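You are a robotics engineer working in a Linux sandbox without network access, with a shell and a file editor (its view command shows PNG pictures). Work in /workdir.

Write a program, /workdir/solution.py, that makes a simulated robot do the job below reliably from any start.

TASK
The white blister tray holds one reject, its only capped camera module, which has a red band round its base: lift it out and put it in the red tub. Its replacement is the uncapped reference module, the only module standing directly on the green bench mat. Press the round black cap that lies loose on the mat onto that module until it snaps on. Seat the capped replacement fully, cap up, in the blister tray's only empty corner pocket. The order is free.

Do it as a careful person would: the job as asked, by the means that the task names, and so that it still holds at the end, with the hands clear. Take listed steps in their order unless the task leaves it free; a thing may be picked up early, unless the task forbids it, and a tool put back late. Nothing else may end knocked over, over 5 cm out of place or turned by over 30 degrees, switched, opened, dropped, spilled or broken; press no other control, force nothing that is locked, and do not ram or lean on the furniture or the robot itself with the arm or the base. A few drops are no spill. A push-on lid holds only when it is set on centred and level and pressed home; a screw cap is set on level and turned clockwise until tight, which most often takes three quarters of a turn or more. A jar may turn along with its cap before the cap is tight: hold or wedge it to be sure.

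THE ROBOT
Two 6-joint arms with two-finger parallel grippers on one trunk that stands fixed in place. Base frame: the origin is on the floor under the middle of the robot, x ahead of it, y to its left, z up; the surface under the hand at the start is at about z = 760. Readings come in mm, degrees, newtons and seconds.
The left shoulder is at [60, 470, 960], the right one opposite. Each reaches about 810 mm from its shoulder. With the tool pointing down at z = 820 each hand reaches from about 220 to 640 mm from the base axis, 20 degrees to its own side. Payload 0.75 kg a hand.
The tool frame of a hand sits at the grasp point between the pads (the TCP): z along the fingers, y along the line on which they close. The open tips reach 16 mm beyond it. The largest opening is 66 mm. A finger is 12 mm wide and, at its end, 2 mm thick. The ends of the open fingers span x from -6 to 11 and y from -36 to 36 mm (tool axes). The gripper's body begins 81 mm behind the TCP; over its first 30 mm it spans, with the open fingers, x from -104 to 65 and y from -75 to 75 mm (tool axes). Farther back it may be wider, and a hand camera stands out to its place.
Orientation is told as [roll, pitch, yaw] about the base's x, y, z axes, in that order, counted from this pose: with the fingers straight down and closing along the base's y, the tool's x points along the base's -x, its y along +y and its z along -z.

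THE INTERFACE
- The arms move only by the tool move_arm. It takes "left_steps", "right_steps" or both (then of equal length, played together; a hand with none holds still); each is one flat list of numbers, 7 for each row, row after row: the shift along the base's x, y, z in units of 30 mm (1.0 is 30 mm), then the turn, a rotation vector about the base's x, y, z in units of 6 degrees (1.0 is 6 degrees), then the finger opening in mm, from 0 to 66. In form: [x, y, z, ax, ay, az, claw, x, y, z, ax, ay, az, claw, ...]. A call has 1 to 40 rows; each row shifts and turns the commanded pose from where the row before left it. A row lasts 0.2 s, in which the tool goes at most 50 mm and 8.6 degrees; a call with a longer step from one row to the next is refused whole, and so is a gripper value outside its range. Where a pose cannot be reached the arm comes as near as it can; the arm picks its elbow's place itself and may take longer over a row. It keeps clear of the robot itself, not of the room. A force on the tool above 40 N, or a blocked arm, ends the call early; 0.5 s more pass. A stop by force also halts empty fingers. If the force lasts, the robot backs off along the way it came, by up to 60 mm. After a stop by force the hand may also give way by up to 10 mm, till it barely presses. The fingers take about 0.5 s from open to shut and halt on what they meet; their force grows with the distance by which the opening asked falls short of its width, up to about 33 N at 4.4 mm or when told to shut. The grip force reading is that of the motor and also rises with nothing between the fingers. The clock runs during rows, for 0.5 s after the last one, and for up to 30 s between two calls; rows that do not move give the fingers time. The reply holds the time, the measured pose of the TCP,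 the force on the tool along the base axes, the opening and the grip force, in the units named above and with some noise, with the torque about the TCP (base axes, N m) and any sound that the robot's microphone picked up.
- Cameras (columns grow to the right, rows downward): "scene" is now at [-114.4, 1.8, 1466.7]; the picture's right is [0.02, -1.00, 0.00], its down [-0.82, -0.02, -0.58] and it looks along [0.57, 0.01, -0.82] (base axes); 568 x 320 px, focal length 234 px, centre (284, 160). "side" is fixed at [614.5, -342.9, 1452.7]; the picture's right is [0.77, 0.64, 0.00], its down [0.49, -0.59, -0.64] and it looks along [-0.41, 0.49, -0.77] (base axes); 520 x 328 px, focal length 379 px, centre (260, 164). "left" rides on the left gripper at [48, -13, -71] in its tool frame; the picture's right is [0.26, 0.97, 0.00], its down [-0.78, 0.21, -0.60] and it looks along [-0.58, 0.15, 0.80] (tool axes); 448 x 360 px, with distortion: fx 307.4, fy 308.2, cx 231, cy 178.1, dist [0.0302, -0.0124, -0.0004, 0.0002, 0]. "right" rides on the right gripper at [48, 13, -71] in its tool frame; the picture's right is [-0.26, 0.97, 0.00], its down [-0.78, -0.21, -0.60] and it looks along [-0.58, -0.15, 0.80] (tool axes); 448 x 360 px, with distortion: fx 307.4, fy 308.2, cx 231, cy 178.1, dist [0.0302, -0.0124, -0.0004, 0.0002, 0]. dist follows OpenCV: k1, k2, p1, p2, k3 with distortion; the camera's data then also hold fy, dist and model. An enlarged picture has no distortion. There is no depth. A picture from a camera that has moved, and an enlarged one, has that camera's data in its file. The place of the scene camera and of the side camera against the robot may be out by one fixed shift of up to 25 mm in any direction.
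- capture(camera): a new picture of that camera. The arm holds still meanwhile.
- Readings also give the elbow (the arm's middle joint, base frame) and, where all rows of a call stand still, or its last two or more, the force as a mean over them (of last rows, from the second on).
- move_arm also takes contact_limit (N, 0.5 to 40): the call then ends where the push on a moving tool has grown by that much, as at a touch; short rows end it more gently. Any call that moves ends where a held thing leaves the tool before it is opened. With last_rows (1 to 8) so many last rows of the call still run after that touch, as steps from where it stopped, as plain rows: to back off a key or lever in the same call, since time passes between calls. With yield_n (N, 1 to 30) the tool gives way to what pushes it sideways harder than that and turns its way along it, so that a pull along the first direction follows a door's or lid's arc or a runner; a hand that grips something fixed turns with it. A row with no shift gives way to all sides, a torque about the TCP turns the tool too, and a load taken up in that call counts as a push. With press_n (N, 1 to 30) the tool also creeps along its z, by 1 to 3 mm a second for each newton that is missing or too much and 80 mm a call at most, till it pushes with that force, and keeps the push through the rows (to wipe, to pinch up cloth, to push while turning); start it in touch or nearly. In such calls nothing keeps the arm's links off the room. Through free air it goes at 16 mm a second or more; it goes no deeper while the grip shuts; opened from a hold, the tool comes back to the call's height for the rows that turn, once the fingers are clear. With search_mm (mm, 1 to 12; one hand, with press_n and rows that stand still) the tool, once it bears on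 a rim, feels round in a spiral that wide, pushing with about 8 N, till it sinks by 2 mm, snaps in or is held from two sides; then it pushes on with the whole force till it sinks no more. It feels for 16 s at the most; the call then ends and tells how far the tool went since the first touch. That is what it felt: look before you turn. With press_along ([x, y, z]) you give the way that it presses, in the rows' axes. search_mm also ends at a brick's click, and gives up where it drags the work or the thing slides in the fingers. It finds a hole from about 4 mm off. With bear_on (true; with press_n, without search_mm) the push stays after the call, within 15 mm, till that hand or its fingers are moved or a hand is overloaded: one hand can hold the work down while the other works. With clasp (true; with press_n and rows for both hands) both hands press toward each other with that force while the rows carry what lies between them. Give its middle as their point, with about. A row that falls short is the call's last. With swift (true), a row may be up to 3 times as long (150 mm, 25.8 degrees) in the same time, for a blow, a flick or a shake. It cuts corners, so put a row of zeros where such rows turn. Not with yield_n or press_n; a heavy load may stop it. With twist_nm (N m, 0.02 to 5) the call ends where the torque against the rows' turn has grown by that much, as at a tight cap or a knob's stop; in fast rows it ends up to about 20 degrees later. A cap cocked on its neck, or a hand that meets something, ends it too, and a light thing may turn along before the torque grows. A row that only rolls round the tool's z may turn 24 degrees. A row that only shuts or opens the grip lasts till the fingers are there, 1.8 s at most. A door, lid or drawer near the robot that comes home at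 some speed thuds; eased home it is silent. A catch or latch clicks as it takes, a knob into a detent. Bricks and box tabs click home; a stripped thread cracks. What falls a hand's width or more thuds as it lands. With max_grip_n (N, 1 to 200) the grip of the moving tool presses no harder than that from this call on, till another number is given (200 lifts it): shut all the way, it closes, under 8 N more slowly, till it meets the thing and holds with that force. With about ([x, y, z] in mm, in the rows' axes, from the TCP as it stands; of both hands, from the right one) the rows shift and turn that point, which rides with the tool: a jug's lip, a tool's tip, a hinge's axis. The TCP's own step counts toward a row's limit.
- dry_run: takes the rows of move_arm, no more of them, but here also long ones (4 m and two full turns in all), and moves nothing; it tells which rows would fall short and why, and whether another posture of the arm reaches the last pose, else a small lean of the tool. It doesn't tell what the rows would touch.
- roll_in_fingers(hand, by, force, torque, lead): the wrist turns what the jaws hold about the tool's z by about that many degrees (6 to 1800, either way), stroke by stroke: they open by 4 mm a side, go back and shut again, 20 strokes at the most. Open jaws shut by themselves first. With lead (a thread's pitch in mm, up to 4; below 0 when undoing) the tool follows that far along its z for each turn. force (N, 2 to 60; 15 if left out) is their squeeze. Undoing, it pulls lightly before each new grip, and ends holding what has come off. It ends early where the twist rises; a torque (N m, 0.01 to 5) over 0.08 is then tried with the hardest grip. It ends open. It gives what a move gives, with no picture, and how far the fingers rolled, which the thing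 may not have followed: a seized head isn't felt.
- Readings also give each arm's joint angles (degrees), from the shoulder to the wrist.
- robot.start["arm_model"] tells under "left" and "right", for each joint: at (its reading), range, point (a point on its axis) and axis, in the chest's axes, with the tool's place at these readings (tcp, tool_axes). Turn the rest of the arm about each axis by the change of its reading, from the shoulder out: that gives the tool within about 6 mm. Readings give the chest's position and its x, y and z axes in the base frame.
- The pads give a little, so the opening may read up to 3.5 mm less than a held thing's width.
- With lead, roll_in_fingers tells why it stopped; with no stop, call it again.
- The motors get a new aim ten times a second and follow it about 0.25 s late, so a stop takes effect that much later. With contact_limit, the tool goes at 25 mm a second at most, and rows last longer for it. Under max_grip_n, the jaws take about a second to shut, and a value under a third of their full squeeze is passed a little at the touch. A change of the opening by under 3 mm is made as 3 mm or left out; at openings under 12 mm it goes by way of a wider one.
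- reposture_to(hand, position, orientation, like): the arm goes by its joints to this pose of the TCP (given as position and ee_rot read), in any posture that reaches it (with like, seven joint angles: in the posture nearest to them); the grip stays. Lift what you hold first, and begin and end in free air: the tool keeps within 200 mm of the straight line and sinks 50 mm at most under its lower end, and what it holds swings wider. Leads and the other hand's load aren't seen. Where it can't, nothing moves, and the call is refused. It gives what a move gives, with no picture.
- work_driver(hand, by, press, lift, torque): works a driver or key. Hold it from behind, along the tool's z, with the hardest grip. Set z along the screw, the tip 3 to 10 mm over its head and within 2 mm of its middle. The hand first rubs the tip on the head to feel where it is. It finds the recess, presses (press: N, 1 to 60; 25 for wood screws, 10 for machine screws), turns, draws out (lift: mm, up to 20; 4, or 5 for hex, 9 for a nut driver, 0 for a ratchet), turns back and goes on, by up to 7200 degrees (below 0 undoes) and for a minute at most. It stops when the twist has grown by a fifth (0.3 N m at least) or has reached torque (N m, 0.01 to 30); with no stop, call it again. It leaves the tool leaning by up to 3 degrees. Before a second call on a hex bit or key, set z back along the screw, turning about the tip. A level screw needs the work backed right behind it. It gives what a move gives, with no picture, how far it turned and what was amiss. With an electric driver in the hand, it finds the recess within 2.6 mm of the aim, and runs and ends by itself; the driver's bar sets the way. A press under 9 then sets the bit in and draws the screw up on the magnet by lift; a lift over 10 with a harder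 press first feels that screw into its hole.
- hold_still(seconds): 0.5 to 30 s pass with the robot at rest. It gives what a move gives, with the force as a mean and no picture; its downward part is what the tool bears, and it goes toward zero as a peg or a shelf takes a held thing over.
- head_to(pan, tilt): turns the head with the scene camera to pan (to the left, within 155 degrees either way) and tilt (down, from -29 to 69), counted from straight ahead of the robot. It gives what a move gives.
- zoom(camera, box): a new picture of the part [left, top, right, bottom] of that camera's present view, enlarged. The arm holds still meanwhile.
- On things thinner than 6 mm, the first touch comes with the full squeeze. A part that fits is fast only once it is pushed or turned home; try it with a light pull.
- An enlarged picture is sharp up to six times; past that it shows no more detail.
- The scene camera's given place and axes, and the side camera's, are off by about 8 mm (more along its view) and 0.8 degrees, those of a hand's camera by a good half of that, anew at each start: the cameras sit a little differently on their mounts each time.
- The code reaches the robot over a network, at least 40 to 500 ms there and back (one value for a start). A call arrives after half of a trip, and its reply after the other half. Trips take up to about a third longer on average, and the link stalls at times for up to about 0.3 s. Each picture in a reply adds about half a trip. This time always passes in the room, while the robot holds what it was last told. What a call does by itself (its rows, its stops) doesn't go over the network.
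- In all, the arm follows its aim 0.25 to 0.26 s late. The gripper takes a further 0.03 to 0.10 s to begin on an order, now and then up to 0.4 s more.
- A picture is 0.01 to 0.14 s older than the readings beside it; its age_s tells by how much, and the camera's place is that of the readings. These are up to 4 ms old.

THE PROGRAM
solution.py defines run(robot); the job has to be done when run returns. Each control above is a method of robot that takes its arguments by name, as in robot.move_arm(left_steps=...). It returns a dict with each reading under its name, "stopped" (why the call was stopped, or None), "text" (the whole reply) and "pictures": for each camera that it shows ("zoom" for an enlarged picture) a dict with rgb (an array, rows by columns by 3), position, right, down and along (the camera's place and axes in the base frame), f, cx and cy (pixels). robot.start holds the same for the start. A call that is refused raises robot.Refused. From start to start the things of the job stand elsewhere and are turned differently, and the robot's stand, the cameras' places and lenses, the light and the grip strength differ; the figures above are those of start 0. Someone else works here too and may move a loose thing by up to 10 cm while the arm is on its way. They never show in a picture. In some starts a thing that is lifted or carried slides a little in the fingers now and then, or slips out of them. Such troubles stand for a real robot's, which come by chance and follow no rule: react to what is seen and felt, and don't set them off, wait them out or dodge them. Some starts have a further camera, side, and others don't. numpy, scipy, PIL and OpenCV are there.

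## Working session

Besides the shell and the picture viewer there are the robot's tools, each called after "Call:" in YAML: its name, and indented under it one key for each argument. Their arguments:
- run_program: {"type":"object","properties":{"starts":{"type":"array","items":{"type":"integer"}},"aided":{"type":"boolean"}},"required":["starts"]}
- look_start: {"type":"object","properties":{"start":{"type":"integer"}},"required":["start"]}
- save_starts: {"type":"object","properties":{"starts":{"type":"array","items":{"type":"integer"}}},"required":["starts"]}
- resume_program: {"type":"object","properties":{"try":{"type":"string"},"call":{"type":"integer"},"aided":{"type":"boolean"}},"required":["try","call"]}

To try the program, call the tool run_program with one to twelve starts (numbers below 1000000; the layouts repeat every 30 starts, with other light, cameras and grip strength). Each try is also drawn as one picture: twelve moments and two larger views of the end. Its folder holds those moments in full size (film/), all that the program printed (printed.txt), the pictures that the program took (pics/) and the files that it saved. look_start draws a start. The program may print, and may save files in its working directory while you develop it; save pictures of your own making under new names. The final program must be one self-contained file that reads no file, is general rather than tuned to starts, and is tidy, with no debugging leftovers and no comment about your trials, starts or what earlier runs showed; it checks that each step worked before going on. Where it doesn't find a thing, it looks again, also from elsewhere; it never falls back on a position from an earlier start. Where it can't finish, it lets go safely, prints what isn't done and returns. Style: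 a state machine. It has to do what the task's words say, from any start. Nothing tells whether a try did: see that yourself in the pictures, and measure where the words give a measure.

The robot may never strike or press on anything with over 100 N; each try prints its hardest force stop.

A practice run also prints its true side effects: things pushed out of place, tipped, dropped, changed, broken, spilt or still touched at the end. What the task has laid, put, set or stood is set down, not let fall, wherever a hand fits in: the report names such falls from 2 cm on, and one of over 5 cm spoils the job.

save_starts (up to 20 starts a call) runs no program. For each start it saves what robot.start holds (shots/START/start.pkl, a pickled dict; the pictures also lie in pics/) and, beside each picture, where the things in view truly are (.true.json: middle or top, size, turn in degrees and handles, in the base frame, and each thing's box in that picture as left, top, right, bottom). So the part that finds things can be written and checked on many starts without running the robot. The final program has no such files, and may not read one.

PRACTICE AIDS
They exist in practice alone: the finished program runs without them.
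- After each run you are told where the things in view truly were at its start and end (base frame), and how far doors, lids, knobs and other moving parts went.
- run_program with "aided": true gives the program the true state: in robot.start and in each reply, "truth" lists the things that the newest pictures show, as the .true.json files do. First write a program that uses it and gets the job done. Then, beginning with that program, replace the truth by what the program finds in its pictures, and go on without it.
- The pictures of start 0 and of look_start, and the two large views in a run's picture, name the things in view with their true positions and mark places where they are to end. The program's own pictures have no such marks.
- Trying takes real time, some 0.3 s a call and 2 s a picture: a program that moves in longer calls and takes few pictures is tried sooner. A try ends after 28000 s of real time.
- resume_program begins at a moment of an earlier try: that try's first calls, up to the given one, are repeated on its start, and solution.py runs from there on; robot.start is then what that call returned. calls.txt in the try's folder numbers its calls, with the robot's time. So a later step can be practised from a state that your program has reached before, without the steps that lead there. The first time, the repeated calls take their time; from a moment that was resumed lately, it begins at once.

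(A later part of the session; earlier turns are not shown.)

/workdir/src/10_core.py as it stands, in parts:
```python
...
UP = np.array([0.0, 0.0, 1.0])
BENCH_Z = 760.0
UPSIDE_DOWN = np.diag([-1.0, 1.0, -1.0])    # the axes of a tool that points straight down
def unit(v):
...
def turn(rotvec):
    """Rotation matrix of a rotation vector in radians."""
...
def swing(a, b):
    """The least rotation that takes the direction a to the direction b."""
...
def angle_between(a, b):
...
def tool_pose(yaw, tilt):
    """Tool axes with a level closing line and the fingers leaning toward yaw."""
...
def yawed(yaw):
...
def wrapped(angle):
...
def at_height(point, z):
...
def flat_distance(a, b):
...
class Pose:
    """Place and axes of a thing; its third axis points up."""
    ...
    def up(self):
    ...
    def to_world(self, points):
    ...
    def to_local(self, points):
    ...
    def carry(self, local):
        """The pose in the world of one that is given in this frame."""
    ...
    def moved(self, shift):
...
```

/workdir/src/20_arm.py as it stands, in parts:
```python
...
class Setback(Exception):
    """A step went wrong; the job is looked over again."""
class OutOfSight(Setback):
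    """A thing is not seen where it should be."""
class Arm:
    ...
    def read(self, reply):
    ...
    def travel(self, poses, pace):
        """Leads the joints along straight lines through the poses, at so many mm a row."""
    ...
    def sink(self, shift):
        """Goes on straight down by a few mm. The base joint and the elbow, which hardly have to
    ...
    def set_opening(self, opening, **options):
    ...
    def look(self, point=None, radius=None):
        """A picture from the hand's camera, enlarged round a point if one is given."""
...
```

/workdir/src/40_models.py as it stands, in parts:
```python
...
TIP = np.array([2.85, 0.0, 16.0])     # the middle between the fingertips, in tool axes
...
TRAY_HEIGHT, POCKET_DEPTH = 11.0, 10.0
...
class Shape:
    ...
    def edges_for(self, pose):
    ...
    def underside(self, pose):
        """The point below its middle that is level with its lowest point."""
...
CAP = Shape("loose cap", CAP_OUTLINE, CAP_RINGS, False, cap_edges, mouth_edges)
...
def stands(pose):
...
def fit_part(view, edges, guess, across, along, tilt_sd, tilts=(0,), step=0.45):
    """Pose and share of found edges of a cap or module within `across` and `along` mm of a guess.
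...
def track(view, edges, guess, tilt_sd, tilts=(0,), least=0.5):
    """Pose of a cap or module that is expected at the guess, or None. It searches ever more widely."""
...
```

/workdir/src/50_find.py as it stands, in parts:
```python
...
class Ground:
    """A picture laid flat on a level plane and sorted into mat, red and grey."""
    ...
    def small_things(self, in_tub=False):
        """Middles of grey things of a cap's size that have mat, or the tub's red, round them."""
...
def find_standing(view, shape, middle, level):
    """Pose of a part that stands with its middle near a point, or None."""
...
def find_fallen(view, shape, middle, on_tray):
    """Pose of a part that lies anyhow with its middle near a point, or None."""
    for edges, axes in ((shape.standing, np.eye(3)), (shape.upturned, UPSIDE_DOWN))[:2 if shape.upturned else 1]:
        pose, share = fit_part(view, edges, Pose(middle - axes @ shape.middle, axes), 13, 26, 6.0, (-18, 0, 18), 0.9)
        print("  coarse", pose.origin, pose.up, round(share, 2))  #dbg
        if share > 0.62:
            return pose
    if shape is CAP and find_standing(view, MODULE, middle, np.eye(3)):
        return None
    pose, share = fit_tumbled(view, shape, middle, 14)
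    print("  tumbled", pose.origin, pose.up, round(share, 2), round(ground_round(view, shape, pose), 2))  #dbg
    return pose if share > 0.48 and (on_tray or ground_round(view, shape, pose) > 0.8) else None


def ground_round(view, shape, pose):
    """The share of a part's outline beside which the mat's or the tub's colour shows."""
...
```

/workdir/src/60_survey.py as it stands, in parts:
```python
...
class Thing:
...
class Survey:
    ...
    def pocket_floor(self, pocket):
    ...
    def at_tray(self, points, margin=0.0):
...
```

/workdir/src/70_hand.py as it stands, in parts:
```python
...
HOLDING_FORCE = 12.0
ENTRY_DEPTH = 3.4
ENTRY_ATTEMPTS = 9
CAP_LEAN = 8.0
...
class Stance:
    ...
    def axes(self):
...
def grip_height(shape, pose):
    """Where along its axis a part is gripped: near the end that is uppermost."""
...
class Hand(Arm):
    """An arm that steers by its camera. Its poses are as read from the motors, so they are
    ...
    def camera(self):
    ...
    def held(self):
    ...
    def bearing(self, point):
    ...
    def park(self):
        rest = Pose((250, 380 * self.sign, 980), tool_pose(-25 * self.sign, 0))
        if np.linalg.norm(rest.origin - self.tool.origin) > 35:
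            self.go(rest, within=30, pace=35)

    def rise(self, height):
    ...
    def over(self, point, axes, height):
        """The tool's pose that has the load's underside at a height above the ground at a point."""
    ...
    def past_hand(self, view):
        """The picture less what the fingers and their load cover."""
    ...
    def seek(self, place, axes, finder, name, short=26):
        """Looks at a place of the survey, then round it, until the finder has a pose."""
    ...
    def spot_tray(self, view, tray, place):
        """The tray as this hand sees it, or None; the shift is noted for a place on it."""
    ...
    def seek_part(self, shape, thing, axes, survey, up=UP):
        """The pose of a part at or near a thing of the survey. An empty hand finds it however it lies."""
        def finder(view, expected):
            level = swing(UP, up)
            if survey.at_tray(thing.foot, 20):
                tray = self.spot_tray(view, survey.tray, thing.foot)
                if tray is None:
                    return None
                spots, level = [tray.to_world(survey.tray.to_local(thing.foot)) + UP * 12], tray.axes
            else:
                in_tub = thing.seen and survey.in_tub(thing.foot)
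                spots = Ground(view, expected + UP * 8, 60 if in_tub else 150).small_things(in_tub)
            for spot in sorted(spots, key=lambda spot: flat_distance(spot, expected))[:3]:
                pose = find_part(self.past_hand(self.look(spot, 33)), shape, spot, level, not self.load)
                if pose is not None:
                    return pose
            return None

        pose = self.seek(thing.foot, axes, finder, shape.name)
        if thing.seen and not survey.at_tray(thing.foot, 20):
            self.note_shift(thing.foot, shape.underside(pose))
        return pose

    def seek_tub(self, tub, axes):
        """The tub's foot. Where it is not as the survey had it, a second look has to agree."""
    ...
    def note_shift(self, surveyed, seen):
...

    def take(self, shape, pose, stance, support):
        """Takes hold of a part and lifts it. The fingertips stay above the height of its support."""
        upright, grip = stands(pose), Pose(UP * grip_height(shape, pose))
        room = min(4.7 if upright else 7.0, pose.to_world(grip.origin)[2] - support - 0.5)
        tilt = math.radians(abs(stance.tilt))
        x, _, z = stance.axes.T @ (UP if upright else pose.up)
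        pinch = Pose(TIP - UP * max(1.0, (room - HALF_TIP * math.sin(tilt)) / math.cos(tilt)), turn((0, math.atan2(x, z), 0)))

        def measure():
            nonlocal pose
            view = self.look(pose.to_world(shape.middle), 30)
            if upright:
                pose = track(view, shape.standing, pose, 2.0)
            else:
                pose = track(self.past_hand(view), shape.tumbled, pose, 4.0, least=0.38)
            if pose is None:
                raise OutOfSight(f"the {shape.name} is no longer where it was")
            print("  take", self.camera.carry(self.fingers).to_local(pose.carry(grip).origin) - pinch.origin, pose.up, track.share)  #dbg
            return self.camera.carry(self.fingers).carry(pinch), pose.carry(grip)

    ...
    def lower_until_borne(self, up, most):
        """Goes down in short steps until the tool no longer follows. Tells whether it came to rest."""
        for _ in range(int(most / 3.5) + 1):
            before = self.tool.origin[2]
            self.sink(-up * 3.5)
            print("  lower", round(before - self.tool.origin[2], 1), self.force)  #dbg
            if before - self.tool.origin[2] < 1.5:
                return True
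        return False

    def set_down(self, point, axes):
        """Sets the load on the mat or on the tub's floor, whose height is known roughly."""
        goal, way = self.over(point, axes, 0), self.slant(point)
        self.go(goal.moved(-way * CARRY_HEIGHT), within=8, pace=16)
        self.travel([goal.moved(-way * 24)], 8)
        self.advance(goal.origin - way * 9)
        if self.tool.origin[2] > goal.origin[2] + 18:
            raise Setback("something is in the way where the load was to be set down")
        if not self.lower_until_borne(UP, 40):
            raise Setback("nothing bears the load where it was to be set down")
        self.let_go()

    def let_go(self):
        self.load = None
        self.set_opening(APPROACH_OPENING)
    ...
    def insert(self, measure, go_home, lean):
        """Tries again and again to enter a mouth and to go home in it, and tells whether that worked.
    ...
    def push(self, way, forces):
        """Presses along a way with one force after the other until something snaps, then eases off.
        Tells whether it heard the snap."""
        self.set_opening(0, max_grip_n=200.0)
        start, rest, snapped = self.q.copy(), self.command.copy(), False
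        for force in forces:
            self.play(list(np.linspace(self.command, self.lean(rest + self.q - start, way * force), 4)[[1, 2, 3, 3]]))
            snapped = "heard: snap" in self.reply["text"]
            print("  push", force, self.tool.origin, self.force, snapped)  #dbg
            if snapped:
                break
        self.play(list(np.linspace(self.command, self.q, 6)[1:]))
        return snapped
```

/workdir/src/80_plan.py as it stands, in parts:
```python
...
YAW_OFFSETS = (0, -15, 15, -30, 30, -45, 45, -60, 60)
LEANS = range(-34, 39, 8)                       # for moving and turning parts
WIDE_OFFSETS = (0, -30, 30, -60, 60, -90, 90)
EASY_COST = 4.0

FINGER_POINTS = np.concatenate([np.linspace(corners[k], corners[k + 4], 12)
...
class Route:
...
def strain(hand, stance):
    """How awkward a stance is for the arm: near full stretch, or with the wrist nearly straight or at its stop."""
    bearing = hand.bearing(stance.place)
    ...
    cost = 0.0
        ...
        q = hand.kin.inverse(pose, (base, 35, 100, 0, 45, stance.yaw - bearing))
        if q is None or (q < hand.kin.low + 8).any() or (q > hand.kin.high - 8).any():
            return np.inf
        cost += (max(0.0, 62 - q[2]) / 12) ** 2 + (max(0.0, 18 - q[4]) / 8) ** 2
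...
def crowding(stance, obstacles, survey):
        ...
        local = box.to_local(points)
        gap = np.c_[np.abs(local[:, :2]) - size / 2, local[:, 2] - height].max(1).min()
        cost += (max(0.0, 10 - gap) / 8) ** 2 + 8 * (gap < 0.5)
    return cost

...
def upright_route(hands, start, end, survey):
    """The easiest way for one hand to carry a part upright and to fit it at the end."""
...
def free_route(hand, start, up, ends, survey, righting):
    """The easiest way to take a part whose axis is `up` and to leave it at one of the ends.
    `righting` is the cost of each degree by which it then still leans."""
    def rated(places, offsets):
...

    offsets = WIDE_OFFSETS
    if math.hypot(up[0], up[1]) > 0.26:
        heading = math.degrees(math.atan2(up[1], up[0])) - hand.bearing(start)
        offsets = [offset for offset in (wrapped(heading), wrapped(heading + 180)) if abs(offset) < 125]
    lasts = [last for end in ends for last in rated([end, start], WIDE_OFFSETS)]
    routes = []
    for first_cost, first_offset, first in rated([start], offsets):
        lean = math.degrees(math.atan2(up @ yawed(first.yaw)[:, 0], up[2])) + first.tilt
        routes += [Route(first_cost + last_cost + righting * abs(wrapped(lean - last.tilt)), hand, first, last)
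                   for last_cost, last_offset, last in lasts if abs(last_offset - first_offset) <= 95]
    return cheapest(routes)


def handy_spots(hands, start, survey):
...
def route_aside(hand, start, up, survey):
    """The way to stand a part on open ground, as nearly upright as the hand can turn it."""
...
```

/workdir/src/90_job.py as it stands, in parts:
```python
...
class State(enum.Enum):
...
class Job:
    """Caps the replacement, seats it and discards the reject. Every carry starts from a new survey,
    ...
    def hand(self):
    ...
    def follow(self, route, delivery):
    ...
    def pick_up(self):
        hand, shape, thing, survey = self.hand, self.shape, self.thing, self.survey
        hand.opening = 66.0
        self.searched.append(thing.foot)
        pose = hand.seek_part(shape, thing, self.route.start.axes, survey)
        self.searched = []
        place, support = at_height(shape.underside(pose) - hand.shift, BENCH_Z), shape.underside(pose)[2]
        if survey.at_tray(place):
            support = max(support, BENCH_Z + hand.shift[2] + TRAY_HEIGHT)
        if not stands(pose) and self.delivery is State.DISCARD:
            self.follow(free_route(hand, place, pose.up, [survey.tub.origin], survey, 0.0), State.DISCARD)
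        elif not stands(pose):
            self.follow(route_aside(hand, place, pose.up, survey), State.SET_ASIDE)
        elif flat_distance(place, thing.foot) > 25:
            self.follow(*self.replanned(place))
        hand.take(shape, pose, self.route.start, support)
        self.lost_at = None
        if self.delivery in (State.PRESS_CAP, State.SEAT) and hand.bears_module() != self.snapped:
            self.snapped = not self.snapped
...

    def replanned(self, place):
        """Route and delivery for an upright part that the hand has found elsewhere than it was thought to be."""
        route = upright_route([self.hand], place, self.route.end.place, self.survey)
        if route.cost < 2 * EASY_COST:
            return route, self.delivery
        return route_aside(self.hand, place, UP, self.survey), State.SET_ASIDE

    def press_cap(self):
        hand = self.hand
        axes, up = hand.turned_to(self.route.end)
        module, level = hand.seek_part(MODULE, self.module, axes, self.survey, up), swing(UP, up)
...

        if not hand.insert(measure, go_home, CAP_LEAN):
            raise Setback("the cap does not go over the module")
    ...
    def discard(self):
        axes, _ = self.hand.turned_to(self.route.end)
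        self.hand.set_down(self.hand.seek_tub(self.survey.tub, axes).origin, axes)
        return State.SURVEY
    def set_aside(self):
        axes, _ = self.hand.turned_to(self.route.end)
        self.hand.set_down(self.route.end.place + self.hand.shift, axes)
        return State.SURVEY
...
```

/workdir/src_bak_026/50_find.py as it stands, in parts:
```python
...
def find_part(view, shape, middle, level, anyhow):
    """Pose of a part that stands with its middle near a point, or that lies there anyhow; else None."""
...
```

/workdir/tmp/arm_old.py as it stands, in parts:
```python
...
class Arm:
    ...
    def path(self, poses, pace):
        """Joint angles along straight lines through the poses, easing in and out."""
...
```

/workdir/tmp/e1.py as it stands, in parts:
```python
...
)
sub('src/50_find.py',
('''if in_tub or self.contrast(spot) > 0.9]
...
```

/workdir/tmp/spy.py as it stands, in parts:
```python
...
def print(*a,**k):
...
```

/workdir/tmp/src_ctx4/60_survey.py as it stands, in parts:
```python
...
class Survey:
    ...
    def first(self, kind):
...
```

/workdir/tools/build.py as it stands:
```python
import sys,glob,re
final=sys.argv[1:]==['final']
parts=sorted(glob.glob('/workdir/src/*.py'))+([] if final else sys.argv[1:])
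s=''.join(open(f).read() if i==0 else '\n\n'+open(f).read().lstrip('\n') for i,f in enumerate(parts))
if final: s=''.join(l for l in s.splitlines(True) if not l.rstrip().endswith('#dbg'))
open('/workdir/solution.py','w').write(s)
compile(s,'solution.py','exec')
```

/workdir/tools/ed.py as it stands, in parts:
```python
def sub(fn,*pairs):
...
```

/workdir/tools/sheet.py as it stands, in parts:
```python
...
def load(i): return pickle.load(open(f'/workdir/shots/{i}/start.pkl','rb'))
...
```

View /workdir/tmp/a.png

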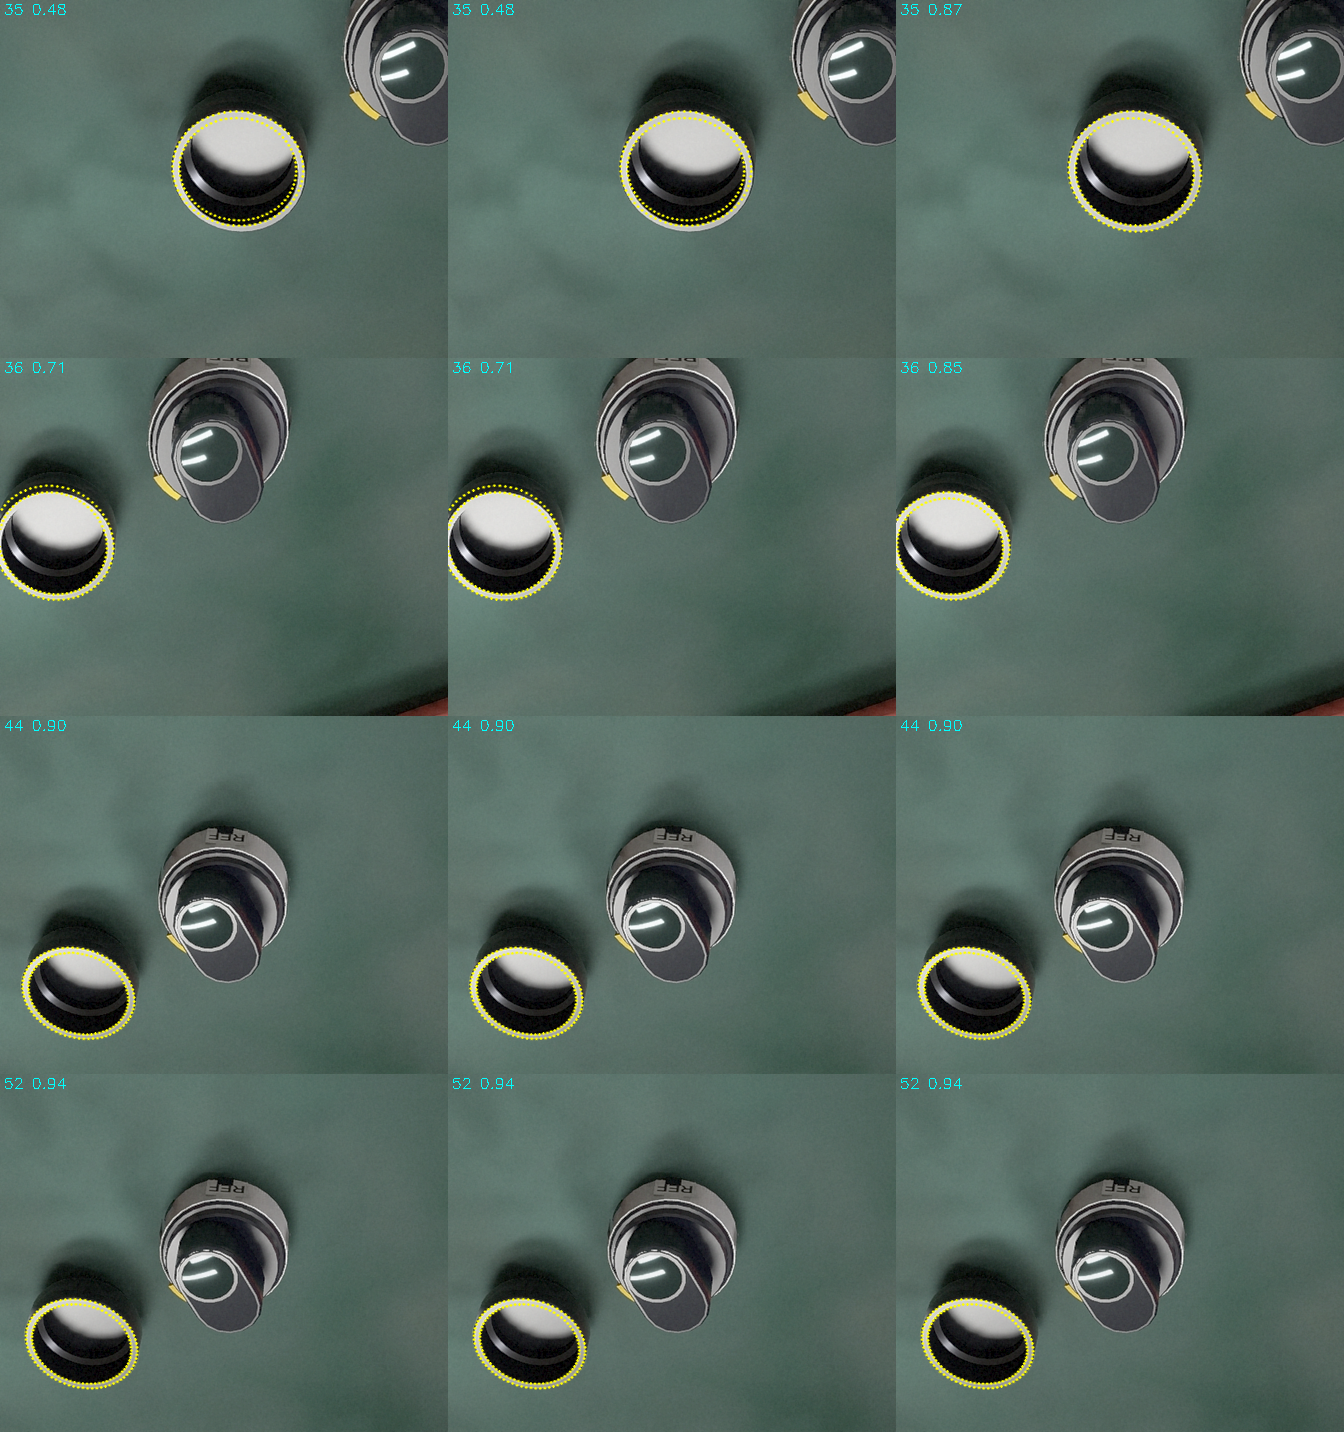

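```bash
cd /workdir && cat > tmp/e2.py <<'EOF'
import sys; sys.path.insert(0,'tools')
from ed import sub
sub('src/50_find.py',
('''    for edges, axes in ((shape.standing, np.eye(3)), (shape.upturned, UPSIDE_DOWN))[:2 if shape.upturned else 1]:
        pose, share = fit_part(view, edges, Pose(middle - axes @ shape.middle, axes), 13, 26, 6.0, (-18, 0, 18), 0.9)
''','''    for axes in (np.eye(3), UPSIDE_DOWN) if shape.upturned else (np.eye(3),):
        guess = Pose(middle - axes @ shape.middle, axes)
        rough, _ = fit_part(view, shape.edges_for(guess), guess, 13, 26, 6.0, (-18, 0, 18), 0.9)
        pose, share = fit_part(view, shape.edges_for(guess), rough, 3, 8, 6.0)
'''),
('''    return pose if share > 0.48 and (on_tray or ground_round(view, shape, pose) > 0.8) else None
''','''    tumbled = shape.edges_for(pose) == shape.tumbled
    return pose if share > 0.48 and tumbled and (on_tray or ground_round(view, shape, pose) > 0.85) else None
'''))
sub('src/70_hand.py',
('''ENTRY_DEPTH = 3.4
''','''HARDEST_GRIP = 200.0
ENTRY_DEPTH = 3.4
'''),
('''        rest = Pose((250, 380 * self.sign, 980), tool_pose(-25 * self.sign, 0))
        if np.linalg.norm(rest.origin - self.tool.origin) > 35:
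''','''        """Goes out of the head camera's sight, and unwinds the wrist if it has flipped over."""
        yaw = -25 * self.sign
        rest = Pose((250, 380 * self.sign, 980), tool_pose(yaw, 0))
        if abs(self.q[3]) > 100:
            self.rise(max(0.0, BENCH_Z + 150 - self.tool.origin[2]))
            self.read(self.robot.reposture_to(hand=self.side, position=rest.origin.tolist(), orientation=[0, 0, yaw],
                                              like=self.robot.start[self.side + "_joint angles"]))
            self.command = self.q.copy()
        if np.linalg.norm(rest.origin - self.tool.origin) > 35:
'''),
('''        def finder(view, expected):
            level = swing(UP, up)
            if survey.at_tray(thing.foot, 20):
                tray = self.spot_tray(view, survey.tray, thing.foot)
                if tray is None:
                    return None
                spots, level = [tray.to_world(survey.tray.to_local(thing.foot)) + UP * 12], tray.axes
            else:
                in_tub = thing.seen and survey.in_tub(thing.foot)
                spots = Ground(view, expected + UP * 8, 60 if in_tub else 150).small_things(in_tub)
            for spot in sorted(spots, key=lambda spot: flat_distance(spot, expected))[:3]:
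                pose = find_part(self.past_hand(self.look(spot, 33)), shape, spot, level, not self.load)
                if pose is not None:
                    return pose
            return None

        pose = self.seek(thing.foot, axes, finder, shape.name)
        if thing.seen and not survey.at_tray(thing.foot, 20):
            self.note_shift(thing.foot, shape.underside(pose))
        return pose
''','''        at_tray, in_tub = survey.at_tray(thing.foot, 20), thing.seen and survey.in_tub(thing.foot)

        def finder(view, expected):
            if at_tray:
                tray = self.spot_tray(view, survey.tray, thing.foot)
                if tray is None:
                    return None
                spots, level = [tray.to_world(survey.tray.to_local(thing.foot)) + UP * 12], tray.axes
            else:
                spots, level = Ground(view, expected + UP * 8, 60 if in_tub else 150).small_things(in_tub), swing(UP, up)
                spots = [spot for spot in spots if not survey.at_tray(spot - self.shift, -5)]
            for spot in sorted(spots, key=lambda spot: flat_distance(spot, expected))[:3]:
                near = self.past_hand(self.look(spot, 33))
                pose = find_standing(near, shape, spot, level)
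                if pose is None and not self.load:
                    pose = find_fallen(near, shape, spot, at_tray)
                if pose is not None:
                    return pose
            return None

        pose = self.seek(thing.foot, axes, finder, shape.name)
        if thing.shape and stands(pose) and not at_tray:
            self.note_shift(thing.foot, shape.underside(pose))
        return pose
'''),
('''    def take(self, shape, pose, stance, support):
        """Takes hold of a part and lifts it. The fingertips stay above the height of its support."""
        upright, grip = stands(pose), Pose(UP * grip_height(shape, pose))
        room = min(4.7 if upright else 7.0, pose.to_world(grip.origin)[2] - support - 0.5)
''','''    def take(self, shape, pose, stance, sunk):
        """Takes hold of a part, which may be sunk in a pocket by so many mm, and lifts it."""
        upright, grip = stands(pose), Pose(UP * grip_height(shape, pose))
        room = min(4.7 if upright else 7.0, (pose.to_world(grip.origin) - shape.underside(pose))[2] - sunk - 0.5)
'''),
('''                pose = track(self.past_hand(view), shape.tumbled, pose, 4.0, least=0.38)
''','''                pose = track(self.past_hand(view), shape.edges_for(pose), pose, 4.0, least=0.38)
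'''),
('''        for _ in range(int(most / 3.5) + 1):
            before = self.tool.origin[2]
            self.sink(-up * 3.5)
            print("  lower", round(before - self.tool.origin[2], 1), self.force)  #dbg
            if before - self.tool.origin[2] < 1.5:
                return True
        return False

    def set_down(self, point, axes):
''','''        last_step, least_push = np.inf, np.inf
        for _ in range(int(most / 3.5) + 2):
            before = self.tool.origin[2]
            self.sink(-up * 3.5)
            step, push = before - self.tool.origin[2], self.force[2]
            print("  lower", round(step, 1), self.force)  #dbg
            if step + last_step < 3.2 or (step < 2.8 and push > least_push + 3.2):
                return True
            last_step, least_push = step, min(least_push, push)
        return False

    def roll_upright(self):
        """Rolls a load that rests on its edge over on to its foot. It pivots between the fingers."""
        part, axle = self.held, self.camera.carry(self.fingers).to_world(TIP - UP * 4)
        way, hull = -unit(part.up * (1, 1, 0)), part.to_world(self.load.shape.hull) - axle
        angles = np.radians(np.arange(0, angle_between(part.up, UP) - 15, 12))
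        heights = np.array([-(hull @ turn(np.cross(UP, way) * angle).T)[:, 2].min() for angle in angles])
        shifts = np.outer(np.cumsum(heights) * math.radians(12) * 1.3, way) + np.outer(heights - heights[0] - 3, UP)
        print("  roll", round(angle_between(part.up, UP)), way, heights)  #dbg
        self.travel([self.tool.moved(shift) for shift in shifts], 4)

    def set_down(self, point, axes, upright):
'''),
('''            raise Setback("nothing bears the load where it was to be set down")
        self.let_go()
''','''            raise Setback("nothing bears the load where it was to be set down")
        if upright and angle_between(self.held.up, UP) > 35:
            self.roll_upright()
        self.let_go()
'''),
('self.set_opening(0, max_grip_n=200.0)','self.set_opening(0, max_grip_n=HARDEST_GRIP)'),
)
sub('src/80_plan.py',
('''LEANS = range(-34, 39, 8)                       # for moving and turning parts
''','''LEANS = range(-26, 31, 8)                       # for moving and turning parts
'''),
('''EASY_COST = 4.0
''','''MOST_RIGHTING = 54.0                            # degrees by the wrist; the rest is done by rolling
EASY_COST = 4.0
'''),
('''        if q is None or (q < hand.kin.low + 8).any() or (q > hand.kin.high - 8).any():
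''','''        if q is None or q[4] < 6 or (q < hand.kin.low + 8).any() or (q > hand.kin.high - 8).any():
'''),
('''        gap = np.c_[np.abs(local[:, :2]) - size / 2, local[:, 2] - height].max(1).min()
        cost += (max(0.0, 10 - gap) / 8) ** 2 + 8 * (gap < 0.5)
''','''        gaps = np.c_[np.abs(local[:, :2]) - size / 2, local[:, 2] - height]
        gap = gaps.max(1).min()
        cost += (max(0.0, 10 - gap) / 8) ** 2 + 8 * (gap < 0.5) + 40 * (gaps[:len(body)] < (22, 22, 5)).all(1).any()
'''),
('''    `righting` is the cost of each degree by which it then still leans."""''','''    `righting` is the cost of each degree by which it then leans more than it need."""'''),
('''    offsets = WIDE_OFFSETS
    if math.hypot(up[0], up[1]) > 0.26:
        heading = math.degrees(math.atan2(up[1], up[0])) - hand.bearing(start)
        offsets = [offset for offset in (wrapped(heading), wrapped(heading + 180)) if abs(offset) < 125]
''','''    offsets, unavoidable = WIDE_OFFSETS, max(0.0, angle_between(up, UP) - MOST_RIGHTING)
    if math.hypot(up[0], up[1]) > 0.26:
        heading = math.degrees(math.atan2(up[1], up[0])) - hand.bearing(start)
        offsets = [wrapped(heading + half + slack) for half in (0, 180) for slack in (0, -12, 12)]
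'''),
('''        lean = math.degrees(math.atan2(up @ yawed(first.yaw)[:, 0], up[2])) + first.tilt
        routes += [Route(first_cost + last_cost + righting * abs(wrapped(lean - last.tilt)), hand, first, last)
                   for last_cost, last_offset, last in lasts if abs(last_offset - first_offset) <= 95]
''','''        lean = math.degrees(math.atan2(up @ yawed(first.yaw)[:, 0], up[2])) + first.tilt
        for last_cost, last_offset, last in lasts:
            if abs(last_offset - first_offset) <= 95:
                excess = max(0.0, abs(wrapped(lean - last.tilt)) - unavoidable)
                routes.append(Route(first_cost + last_cost + righting * excess, hand, first, last))
'''),
)
EOF
python3 tmp/e2.py && python3 tmp/o7.py | cut -c1-170 | head -30; cat tmp/o4.py
```

```text
3_120      ['cand [-0.02 -0.01  1.  ] 0.35', 'coarse 0.35', 'coarse 0.94'] (array([ 0.01,  0.01, -1.  ]), 7)
3_138      ['cand [0.04 0.02 1.  ] 0.31', 'coarse 0.29', 'coarse 0.94'] (array([ 0.01,  0.02, -1.  ]), 5)
3_160      ['cand [-0.02 -0.01  1.  ] 0.34', 'coarse 0.34', 'coarse 0.9'] (array([ 0.01,  0.01, -1.  ]), 8)
3_167      ['cand [0.04 0.02 1.  ] 0.29', 'coarse 0.34', 'coarse 0.71'] (array([ 0.07,  0.16, -0.99]), 3)
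3_192      ['cand [-0.01  0.01  1.  ] 0.23', 'coarse 0.39', 'coarse 0.22', 'cand [-0.01 -0.01  1.  ] 0.75'] None
3_213      ['cand [0.01 0.03 1.  ] 0.29', 'coarse 0.31', 'coarse 0.56', 'cand [-0.02 -0.01  1.  ] 0.86'] None
3_236      ['cand [-0.04  0.01  1.  ] 0.25', 'coarse 0.32', 'coarse 0.41', 'cand [-0.02 -0.    1.  ] 0.79'] None
3_281      ['cand [-0.01  0.    1.  ] 0.04', 'coarse 0.05', 'coarse 0.06', 'cand [ 0.02 -0.01  1.  ] 0.08', 'tumbled 0.42 0.31'] None
13_35      ['cand [-0.02  0.01  1.  ] 0.27', 'coarse 0.33', 'coarse 0.87'] (array([-0.01,  0.04, -1.  ]), 0)
13_36      ['cand [0.02 0.   1.  ] 0.15', 'coarse 0.3', 'coarse 0.28', 'cand [0.05 0.02 1.  ] 0.35', 'tumbled 0.56 0.95'] None
13_44      ['cand [0.02 0.01 1.  ] 0.37', 'coarse 0.4', 'coarse 0.49', 'cand [-0.01 -0.02  1.  ] 0.97'] None
13_52      ['cand [-0.01 -0.06  1.  ] 0.34', 'coarse 0.38', 'coarse 0.4', 'cand [-0.01 -0.02  1.  ] 0.97'] None
13_65      ['cand [ 0.   -0.03  1.  ] 0.31', 'coarse 0.31', 'coarse 0.97'] (array([-0.01,  0.03, -1.  ]), -2)
13_66      ['cand [-0.  0.  1.] 0.08', 'coarse 0.14', 'coarse 0.2', 'cand [-0.  0.  1.] 0.16', 'tumbled 0.41 0.69'] None
13_77      ['cand [-0.04 -0.01  1.  ] 0.19', 'coarse 0.21', 'coarse 0.27', 'cand [ 0.01 -0.02  1.  ] 0.16', 'tumbled 0.62 0.68'] None
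13_78      ['cand [-0.02  0.    1.  ] 0.26', 'coarse 0.26', 'coarse 0.3', 'cand [-0.01  0.    1.  ] 0.13', 'tumbled 0.48 0.56'] None
13_93      ['cand [ 0.01 -0.04  1.  ] 0.31', 'coarse 0.34', 'coarse 0.99'] (array([ 0.03,  0.04, -1.  ]), -1)
13_104     ['cand [ 0.01 -0.01  1.  ] 0.66'] (array([ 0.01, -0.01,  1.  ]), 9)
13_111     ['cand [0.   0.01 1.  ] 0.11', 'coarse 0.17', 'coarse 0.28', 'cand [ 0. -0.  1.] 0.08', 'tumbled 0.52 0.31'] None
16_105     ['cand [ 0.01 -0.04  1.  ] 0.3', 'coarse 0.3', 'coarse 0.94'] (array([-0.  ,  0.04, -1.  ]), 0)
16_106     ['cand [ 0.01 -0.03  1.  ] 0.33', 'coarse 0.26', 'coarse 0.55', 'cand [-0.01 -0.04  1.  ] 0.88'] None
16_119     ['cand [ 0.03 -0.02  1.  ] 0.23', 'coarse 0.22', 'coarse 0.39', 'cand [ 0.01 -0.01  1.  ] 0.18', 'tumbled 0.55 0.25'] None
16_120     ['cand [-0.03  0.    1.  ] 0.24', 'coarse 0.37', 'coarse 0.38', 'cand [-0.04  0.    1.  ] 0.36', 'tumbled 0.56 0.07'] None
16_121     ['cand [ 0. -0.  1.] 0.15', 'coarse 0.18', 'coarse 0.22', 'cand [-0. -0.  1.] 0.1', 'tumbled 0.79 1.0'] (array([-0.67, -0.3 ,  0.68]), -18)
16_122     ['cand [0.02 0.   1.  ] 0.31', 'coarse 0.52', 'coarse 0.56', 'cand [0.01 0.   1.  ] 0.47', 'tumbled 0.7 0.0'] None
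16_139     ['cand [-0.01  0.03  1.  ] 0.3', 'coarse 0.3', 'coarse 0.49', 'cand [-0.01 -0.03  1.  ] 0.88'] None
16_353     ['cand [-0. -0.  1.] 0.03', 'coarse 0.05', 'coarse 0.08', 'cand [0.01 0.01 1.  ] 0.11', 'tumbled 0.35 0.64'] None
16_356     ['cand [-0.02  0.    1.  ] 0.17', 'coarse 0.16', 'coarse 0.26', 'cand [-0.03  0.01  1.  ] 0.14', 'tumbled 0.57 0.63'] None
1_45ref    ['cand [ 0.03 -0.01  1.  ] 0.31', 'coarse 0.32', 'tumbled 0.74 1.0'] (array([ 0.04,  0.04, -1.  ]), -7)
1_49ref    ['cand [0.04 0.06 1.  ] 0.4', 'coarse 0.27', 'tumbled 0.67 1.0'] (array([ 0.05, -0.01, -1.  ]), -3)
exec(open('/workdir/tools/dev.py').read())
class R: start=pickle.load(open('shots/3/start.pkl','rb'))
h=Hand(R,'left');print(h.kin.low,h.kin.high,h.kin.home)
for r in (330,400,470,540,600):
  for off in (0,30,60,90,-60,-90):
    out=[]
    for tilt in (-34,-26,-18,0,22,38):
        p=h.kin.shoulder*(1,1,0)+yawed(-40)@(r,0,0)+UP*760
        st=Stance(p,-40+off,tilt)
        base = h.kin.home[0] + h.kin.axes[0, 2] * (-40 - h.bearing(h.kin.tcp))
        q=h.kin.inverse(Pose(p+UP*20-st.axes@TIP,st.axes),(base,35,100,0,45,off))
        out.append('      -      ' if q is None else f'{q[2]:3.0f},{q[3]:4.0f},{q[4]:3.0f}'+('*' if strain(h,st)==np.inf else ' '))
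    print(r,f'{off:3d}',' | '.join(out))
```

```bash
cd /workdir && cat > tmp/e3.py <<'EOF'
import sys; sys.path.insert(0,'tools')
from ed import sub
sub('src/50_find.py',('''        if share > 0.62:
            return pose
    if shape is CAP''','''        if share > 0.68:
            return pose
    if shape is CAP'''))
sub('src/80_plan.py',('''[wrapped(heading + half + slack) for half in (0, 180) for slack in (0, -12, 12)]''',
'''[offset for offset in (wrapped(heading), wrapped(heading + 180)) if abs(offset) < 135]'''))
sub('src/90_job.py',
('''        hand, shape, thing, survey = self.hand, self.shape, self.thing, self.survey
        hand.opening = 66.0
        self.searched.append(thing.foot)
        pose = hand.seek_part(shape, thing, self.route.start.axes, survey)
        self.searched = []
        place, support = at_height(shape.underside(pose) - hand.shift, BENCH_Z), shape.underside(pose)[2]
        if survey.at_tray(place):
            support = max(support, BENCH_Z + hand.shift[2] + TRAY_HEIGHT)
        if not stands(pose) and self.delivery is State.DISCARD:
            self.follow(free_route(hand, place, pose.up, [survey.tub.origin], survey, 0.0), State.DISCARD)
        elif not stands(pose):
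            self.follow(route_aside(hand, place, pose.up, survey), State.SET_ASIDE)
        elif flat_distance(place, thing.foot) > 25:
            self.follow(*self.replanned(place))
        hand.take(shape, pose, self.route.start, support)
        self.lost_at = None
''','''        hand, shape, survey = self.hand, self.shape, self.survey
        hand.opening = 66.0
        self.searched.append(self.thing.foot)
        pose, place = self.locate(self.thing)
        if not stands(pose) or flat_distance(place, self.thing.foot) > 25:
            self.follow(*self.replanned(at_height(place, BENCH_Z), pose))
            first, (pose, place) = pose, self.locate(Thing(self.route.start.place))
            if angle_between(first.up, pose.up) > 30 or flat_distance(place, self.route.start.place) > 30:
                raise Setback(f"two looks at the {shape.name} do not agree")
        self.searched = []
        sunk = np.clip(survey.tray.origin[2] - place[2], 0, POCKET_DEPTH) if survey.at_tray(place) else 0.0
        hand.take(shape, pose, self.route.start, sunk)
        self.lost_at = None
'''),
('''    def replanned(self, place):
        """Route and delivery for an upright part that the hand has found elsewhere than it was thought to be."""
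        route = upright_route([self.hand], place, self.route.end.place, self.survey)
        if route.cost < 2 * EASY_COST:
            return route, self.delivery
        return route_aside(self.hand, place, UP, self.survey), State.SET_ASIDE

    def press_cap(self):
        hand = self.hand
''','''    def locate(self, thing):
        """The part's pose as the hand sees it, and the place of its underside in the survey."""
        pose = self.hand.seek_part(self.shape, thing, self.route.start.axes, self.survey)
        place = self.shape.underside(pose) - self.hand.shift
        if flat_distance(place, self.survey.pocket_floor(self.goal_pocket if self.seated else self.reject_pocket)) < 8:
            raise OutOfSight(f"what the hand sees is not the {self.shape.name} that it seeks")
        return pose, place

    def replanned(self, place, pose):
        """Route and delivery for a part that has fallen over, or stands elsewhere than it was thought to."""
        hand, end, survey = self.hand, self.route.end.place, self.survey
        if self.delivery is State.DISCARD:
            route = free_route(hand, place, pose.up, [end], survey, 0.0)
        else:
            route = upright_route([hand], place, end, survey) if stands(pose) else Route()
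        if route.cost < 2 * EASY_COST:
            return route, self.delivery
        return route_aside(hand, place, pose.up, survey), State.SET_ASIDE

    def press_cap(self):
        hand = self.hand
'''),
('''        if not hand.insert(measure, go_home, CAP_LEAN):''','''        hand.set_opening(0, max_grip_n=HARDEST_GRIP)
        if not hand.insert(measure, go_home, CAP_LEAN):'''),
('''self.hand.seek_tub(self.survey.tub, axes).origin, axes)''','''self.hand.seek_tub(self.survey.tub, axes).origin, axes, upright=False)'''),
('''self.hand.set_down(self.route.end.place + self.hand.shift, axes)''','''self.hand.set_down(self.route.end.place + self.hand.shift, axes, upright=True)'''),
)
EOF
python3 tmp/e3.py && python3 tools/build.py tmp/spy.py && echo ok
```

```text
ok
```

```bash
cd /workdir && cat > tmp/expO.py <<'EOF'
_done=set()
def _once(k):
    if k in _done: return False
    _done.add(k);return True
def _drop(hand):
    hand.set_opening(40);hand.set_opening(40);hand.opening=0.0
    raise Setback('INJECTED slip')
_pick=Job.pick_up
def _pick_up(self):
    if self.shape is CAP and _once('flip'):
        hand=self.hand
        self.follow(route_aside(hand,self.thing.foot,-UP,self.survey),State.SET_ASIDE)
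        r=_pick(self)
        p=hand.load.pose;ax=p.axes@UPSIDE_DOWN
        hand.load.pose=Pose(p.to_world(CAP.middle)-ax@CAP.middle,ax)
        print('INJECTED flip')
        return r
    return _pick(self)
Job.pick_up=_pick_up
_letgo=Hand.let_go
def _let_go(self):
    _letgo(self)
    self.look();print('   truth',{k:v for k,v in self.robot.T.items() if k.split()[0] in('round','reference','red-banded','reject') })
Hand.let_go=_let_go
def _seat(self): raise ZeroDivisionError
Job.seat=_seat
EOF
python3 tools/build.py tmp/expO.py tmp/spy.py && python3 - <<'EOF'
import pickle
m,T,d=pickle.load(open('/workdir/runs/023_start0/data.pkl','rb'));print(T.keys())
EOF
```

```text
dict_keys(['red-banded reject module', 'red-banded reject module tilt', 'reject tub', 'reject tub tilt', 'reference module', 'reference module tilt', 'fourth end pocket', 'fourth end pocket tilt', 'round cap', 'round cap tilt'])
```

Call:
run_program:
  starts: [1,2,4,6]
  aided: true

```text
start 1: the program ran to its end; ended at 646 s after 429 calls; force stops 0; side effects: reference module/cap is still touched; picture: runs/026_start1/film.png
truly, at the start (base frame, mm): red-banded reject module middle [382.0, -103.0, 771.0], turned -90.0 degrees; reject tub middle [298.0, 120.0, 777.0], turned 64.0 degrees; reference module middle [443.0, 91.0, 770.0], turned -164.0 degrees; fourth end pocket top [382.0, -36.0, 761.0], turned 90.0 degrees; round cap middle [382.0, -103.0, 778.0], turned -90.0 degrees; round cap middle [420.0, 180.0, 766.0], turned -90.0 degrees; camera module middle [382.0, -170.0, 771.0], turned 90.0 degrees; camera module middle [416.0, -171.0, 771.0], turned 88.0 degrees; camera module middle [381.0, -205.0, 771.0], turned 89.0 degrees; camera module middle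 [450.0, -104.0, 771.0], turned 88.0 degrees; camera module middle [449.0, -137.0, 771.0], turned 98.0 degrees; camera module middle [450.0, -70.0, 771.0], turned 90.0 degrees; camera module middle [416.0, -204.0, 771.0], turned 85.0 degrees; camera module middle [450.0, -171.0, 771.0], turned 93.0 degrees; camera module middle [449.0, -36.0, 771.0], turned 91.0 degrees; camera module middle [483.0, -104.0, 771.0], turned 95.0 degrees
truly, at the end (base frame, mm): red-banded reject module middle [382.0, -103.0, 771.0], turned -90.0 degrees; reject tub middle [298.0, 120.0, 777.0], turned 64.0 degrees; reference module middle [442.0, 91.0, 813.0], turned -163.0 degrees; fourth end pocket top [382.0, -36.0, 761.0], turned 90.0 degrees; round cap middle [442.0, 91.0, 820.0], turned -8.0 degrees; camera module middle [449.0, -36.0, 771.0], turned 91.0 degrees; camera module middle [483.0, -36.0, 771.0], turned 89.0 degrees; camera module middle [517.0, -36.0, 771.0], turned 85.0 degrees; camera module middle [450.0, -70.0, 771.0], turned 90.0 degrees; round cap middle [607.0, 49.0, 785.0], turned 80.0 degrees; camera module middle [484.0, -69.0, 771.0], turned 90.0 degrees; round cap middle [614.0, 84.0, 785.0], turned -150.0 degrees; camera module middle [551.0, -36.0, 771.0], turned 96.0 degrees; camera module middle [607.0, 49.0, 778.0], turned 80.0 degrees; camera module middle [614.0, 84.0, 778.0], turned -150.0 degrees; camera module middle [517.0, -70.0, 771.0], turned 90.0 degrees

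start 2: the program ran to its end; ended at 814 s after 513 calls; force stops 0; side effects: none; picture: runs/026_start2/film.png
truly, at the start (base frame, mm): red-banded reject module middle [482.0, -203.0, 771.0], turned -90.0 degrees; reject tub middle [369.0, -6.0, 777.0], turned 95.0 degrees; reference module middle [496.0, 7.0, 770.0], turned 145.0 degrees; fourth end pocket top [482.0, -136.0, 761.0], turned 90.0 degrees; round cap middle [482.0, -203.0, 778.0], turned -90.0 degrees; camera module middle [482.0, -270.0, 771.0], turned 90.0 degrees; camera module middle [481.0, -305.0, 771.0], turned 89.0 degrees; camera module middle [516.0, -271.0, 771.0], turned 88.0 degrees; camera module middle [516.0, -304.0, 771.0], turned 85.0 degrees; camera module middle [549.0, -237.0, 771.0], turned 98.0 degrees; camera module middle [550.0, -271.0, 771.0], turned 93.0 degrees; camera module middle [550.0, -305.0, 771.0], turned 97.0 degrees; camera module middle [550.0, -204.0, 771.0], turned 88.0 degrees; camera module middle [550.0, -170.0, 771.0], turned 90.0 degrees; camera module middle [583.0, -237.0, 771.0], turned 98.0 degrees; camera module middle [584.0, -271.0, 771.0], turned 90.0 degrees
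truly, at the end (base frame, mm): red-banded reject module middle [482.0, -203.0, 771.0], turned -90.0 degrees; reject tub middle [369.0, -6.0, 777.0], turned 95.0 degrees; reference module middle [496.0, 7.0, 770.0], turned 145.0 degrees; fourth end pocket top [482.0, -136.0, 761.0], turned 90.0 degrees; round cap middle [447.0, 272.0, 766.0], turned 20.0 degrees; camera module middle [481.0, -305.0, 771.0], turned 89.0 degrees; camera module middle [482.0, -270.0, 771.0], turned 90.0 degrees; camera module middle [516.0, -304.0, 771.0], turned 85.0 degrees; round cap middle [482.0, -203.0, 778.0], turned -90.0 degrees; camera module middle [516.0, -271.0, 771.0], turned 88.0 degrees; camera module middle [550.0, -305.0, 771.0], turned 97.0 degrees; camera module middle [550.0, -271.0, 771.0], turned 93.0 degrees; camera module middle [549.0, -237.0, 771.0], turned 98.0 degrees; camera module middle [583.0, -304.0, 771.0], turned 86.0 degrees; camera module middle [550.0, -204.0, 771.0], turned 88.0 degrees; camera module middle [584.0, -271.0, 771.0], turned 90.0 degrees

start 4: the program ran to its end; ended at 792 s after 551 calls; force stops 0; side effects: reference module/cap is still touched; picture: runs/026_start4/film.png
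truly, at the start (base frame, mm): red-banded reject module middle [382.0, -103.0, 771.0], turned -90.0 degrees; reject tub middle [354.0, 84.0, 777.0], turned 145.0 degrees; reference module middle [488.0, 40.0, 770.0], turned -142.0 degrees; fourth end pocket top [382.0, -36.0, 761.0], turned 90.0 degrees; round cap middle [382.0, -103.0, 778.0], turned -90.0 degrees; camera module middle [382.0, -170.0, 771.0], turned 90.0 degrees; camera module middle [416.0, -171.0, 771.0], turned 88.0 degrees; camera module middle [381.0, -205.0, 771.0], turned 89.0 degrees; camera module middle [450.0, -104.0, 771.0], turned 88.0 degrees; camera module middle [449.0, -137.0, 771.0], turned 98.0 degrees; camera module middle [416.0, -204.0, 771.0], turned 85.0 degrees; camera module middle [450.0, -70.0, 771.0], turned 90.0 degrees; camera module middle [450.0, -171.0, 771.0], turned 93.0 degrees; camera module middle [449.0, -36.0, 771.0], turned 91.0 degrees; camera module middle [450.0, -205.0, 771.0], turned 97.0 degrees; camera module middle [483.0, -104.0, 771.0], turned 95.0 degrees
truly, at the end (base frame, mm): red-banded reject module middle [382.0, -103.0, 771.0], turned -90.0 degrees; reject tub middle [354.0, 84.0, 777.0], turned 145.0 degrees; reference module middle [492.0, 42.0, 811.0], turned -135.0 degrees; fourth end pocket top [382.0, -36.0, 761.0], turned 90.0 degrees; round cap middle [492.0, 42.0, 818.0], turned 154.0 degrees; camera module middle [483.0, -36.0, 771.0], turned 89.0 degrees; camera module middle [517.0, -36.0, 771.0], turned 85.0 degrees; camera module middle [449.0, -36.0, 771.0], turned 91.0 degrees; camera module middle [551.0, -36.0, 771.0], turned 96.0 degrees; round cap middle [607.0, 49.0, 785.0], turned 80.0 degrees; camera module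 middle [484.0, -69.0, 771.0], turned 90.0 degrees; camera module middle [607.0, 49.0, 778.0], turned 80.0 degrees; camera module middle [517.0, -70.0, 771.0], turned 90.0 degrees; camera module middle [450.0, -70.0, 771.0], turned 90.0 degrees; round cap middle [614.0, 84.0, 785.0], turned -150.0 degrees; camera module middle [584.0, -36.0, 771.0], turned 91.0 degrees

start 6: the program ran to its end; ended at 633 s after 356 calls; force stops 0; side effects: reference module/cap is still touched; picture: runs/026_start6/film.png
truly, at the start (base frame, mm): red-banded reject module middle [432.0, -153.0, 771.0], turned -90.0 degrees; reject tub middle [362.0, 100.0, 777.0], turned -96.0 degrees; reference module middle [481.0, 178.0, 770.0], turned 30.0 degrees; fourth end pocket top [432.0, -86.0, 761.0], turned 90.0 degrees; round cap middle [470.0, 130.0, 766.0], turned -90.0 degrees; round cap middle [432.0, -153.0, 778.0], turned -90.0 degrees; camera module middle [432.0, -220.0, 771.0], turned 90.0 degrees; camera module middle [431.0, -254.0, 771.0], turned 89.0 degrees; camera module middle [466.0, -221.0, 771.0], turned 88.0 degrees; camera module middle [500.0, -120.0, 771.0], turned 90.0 degrees; camera module middle [500.0, -154.0, 771.0], turned 88.0 degrees; camera module middle [499.0, -86.0, 771.0], turned 91.0 degrees; camera module middle [499.0, -187.0, 771.0], turned 98.0 degrees; camera module middle [466.0, -254.0, 771.0], turned 85.0 degrees; camera module middle [500.0, -221.0, 771.0], turned 93.0 degrees; camera module middle [534.0, -119.0, 771.0], turned 90.0 degrees
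truly, at the end (base frame, mm): red-banded reject module middle [432.0, -153.0, 771.0], turned -90.0 degrees; reject tub middle [362.0, 100.0, 777.0], turned -96.0 degrees; reference module middle [489.0, 177.0, 815.0], turned 28.0 degrees; fourth end pocket top [432.0, -86.0, 761.0], turned 90.0 degrees; round cap middle [489.0, 177.0, 822.0], turned -9.0 degrees; round cap middle [664.0, 34.0, 785.0], turned -150.0 degrees; camera module middle [664.0, 34.0, 778.0], turned -150.0 degrees; round cap middle [657.0, -1.0, 785.0], turned 80.0 degrees; camera module middle [657.0, -1.0, 778.0], turned 80.0 degrees; round cap middle [698.0, 42.0, 785.0], turned -145.0 degrees; camera module middle [698.0, 42.0, 778.0], turned -145.0 degrees; camera module middle [499.0, -86.0, 771.0], turned 91.0 degrees; round cap middle [689.0, -3.0, 785.0], turned -140.0 degrees; camera module middle [533.0, -86.0, 771.0], turned 89.0 degrees; camera module middle [689.0, -3.0, 778.0], turned -140.0 degrees; camera module middle [567.0, -86.0, 771.0], turned 85.0 degrees
```

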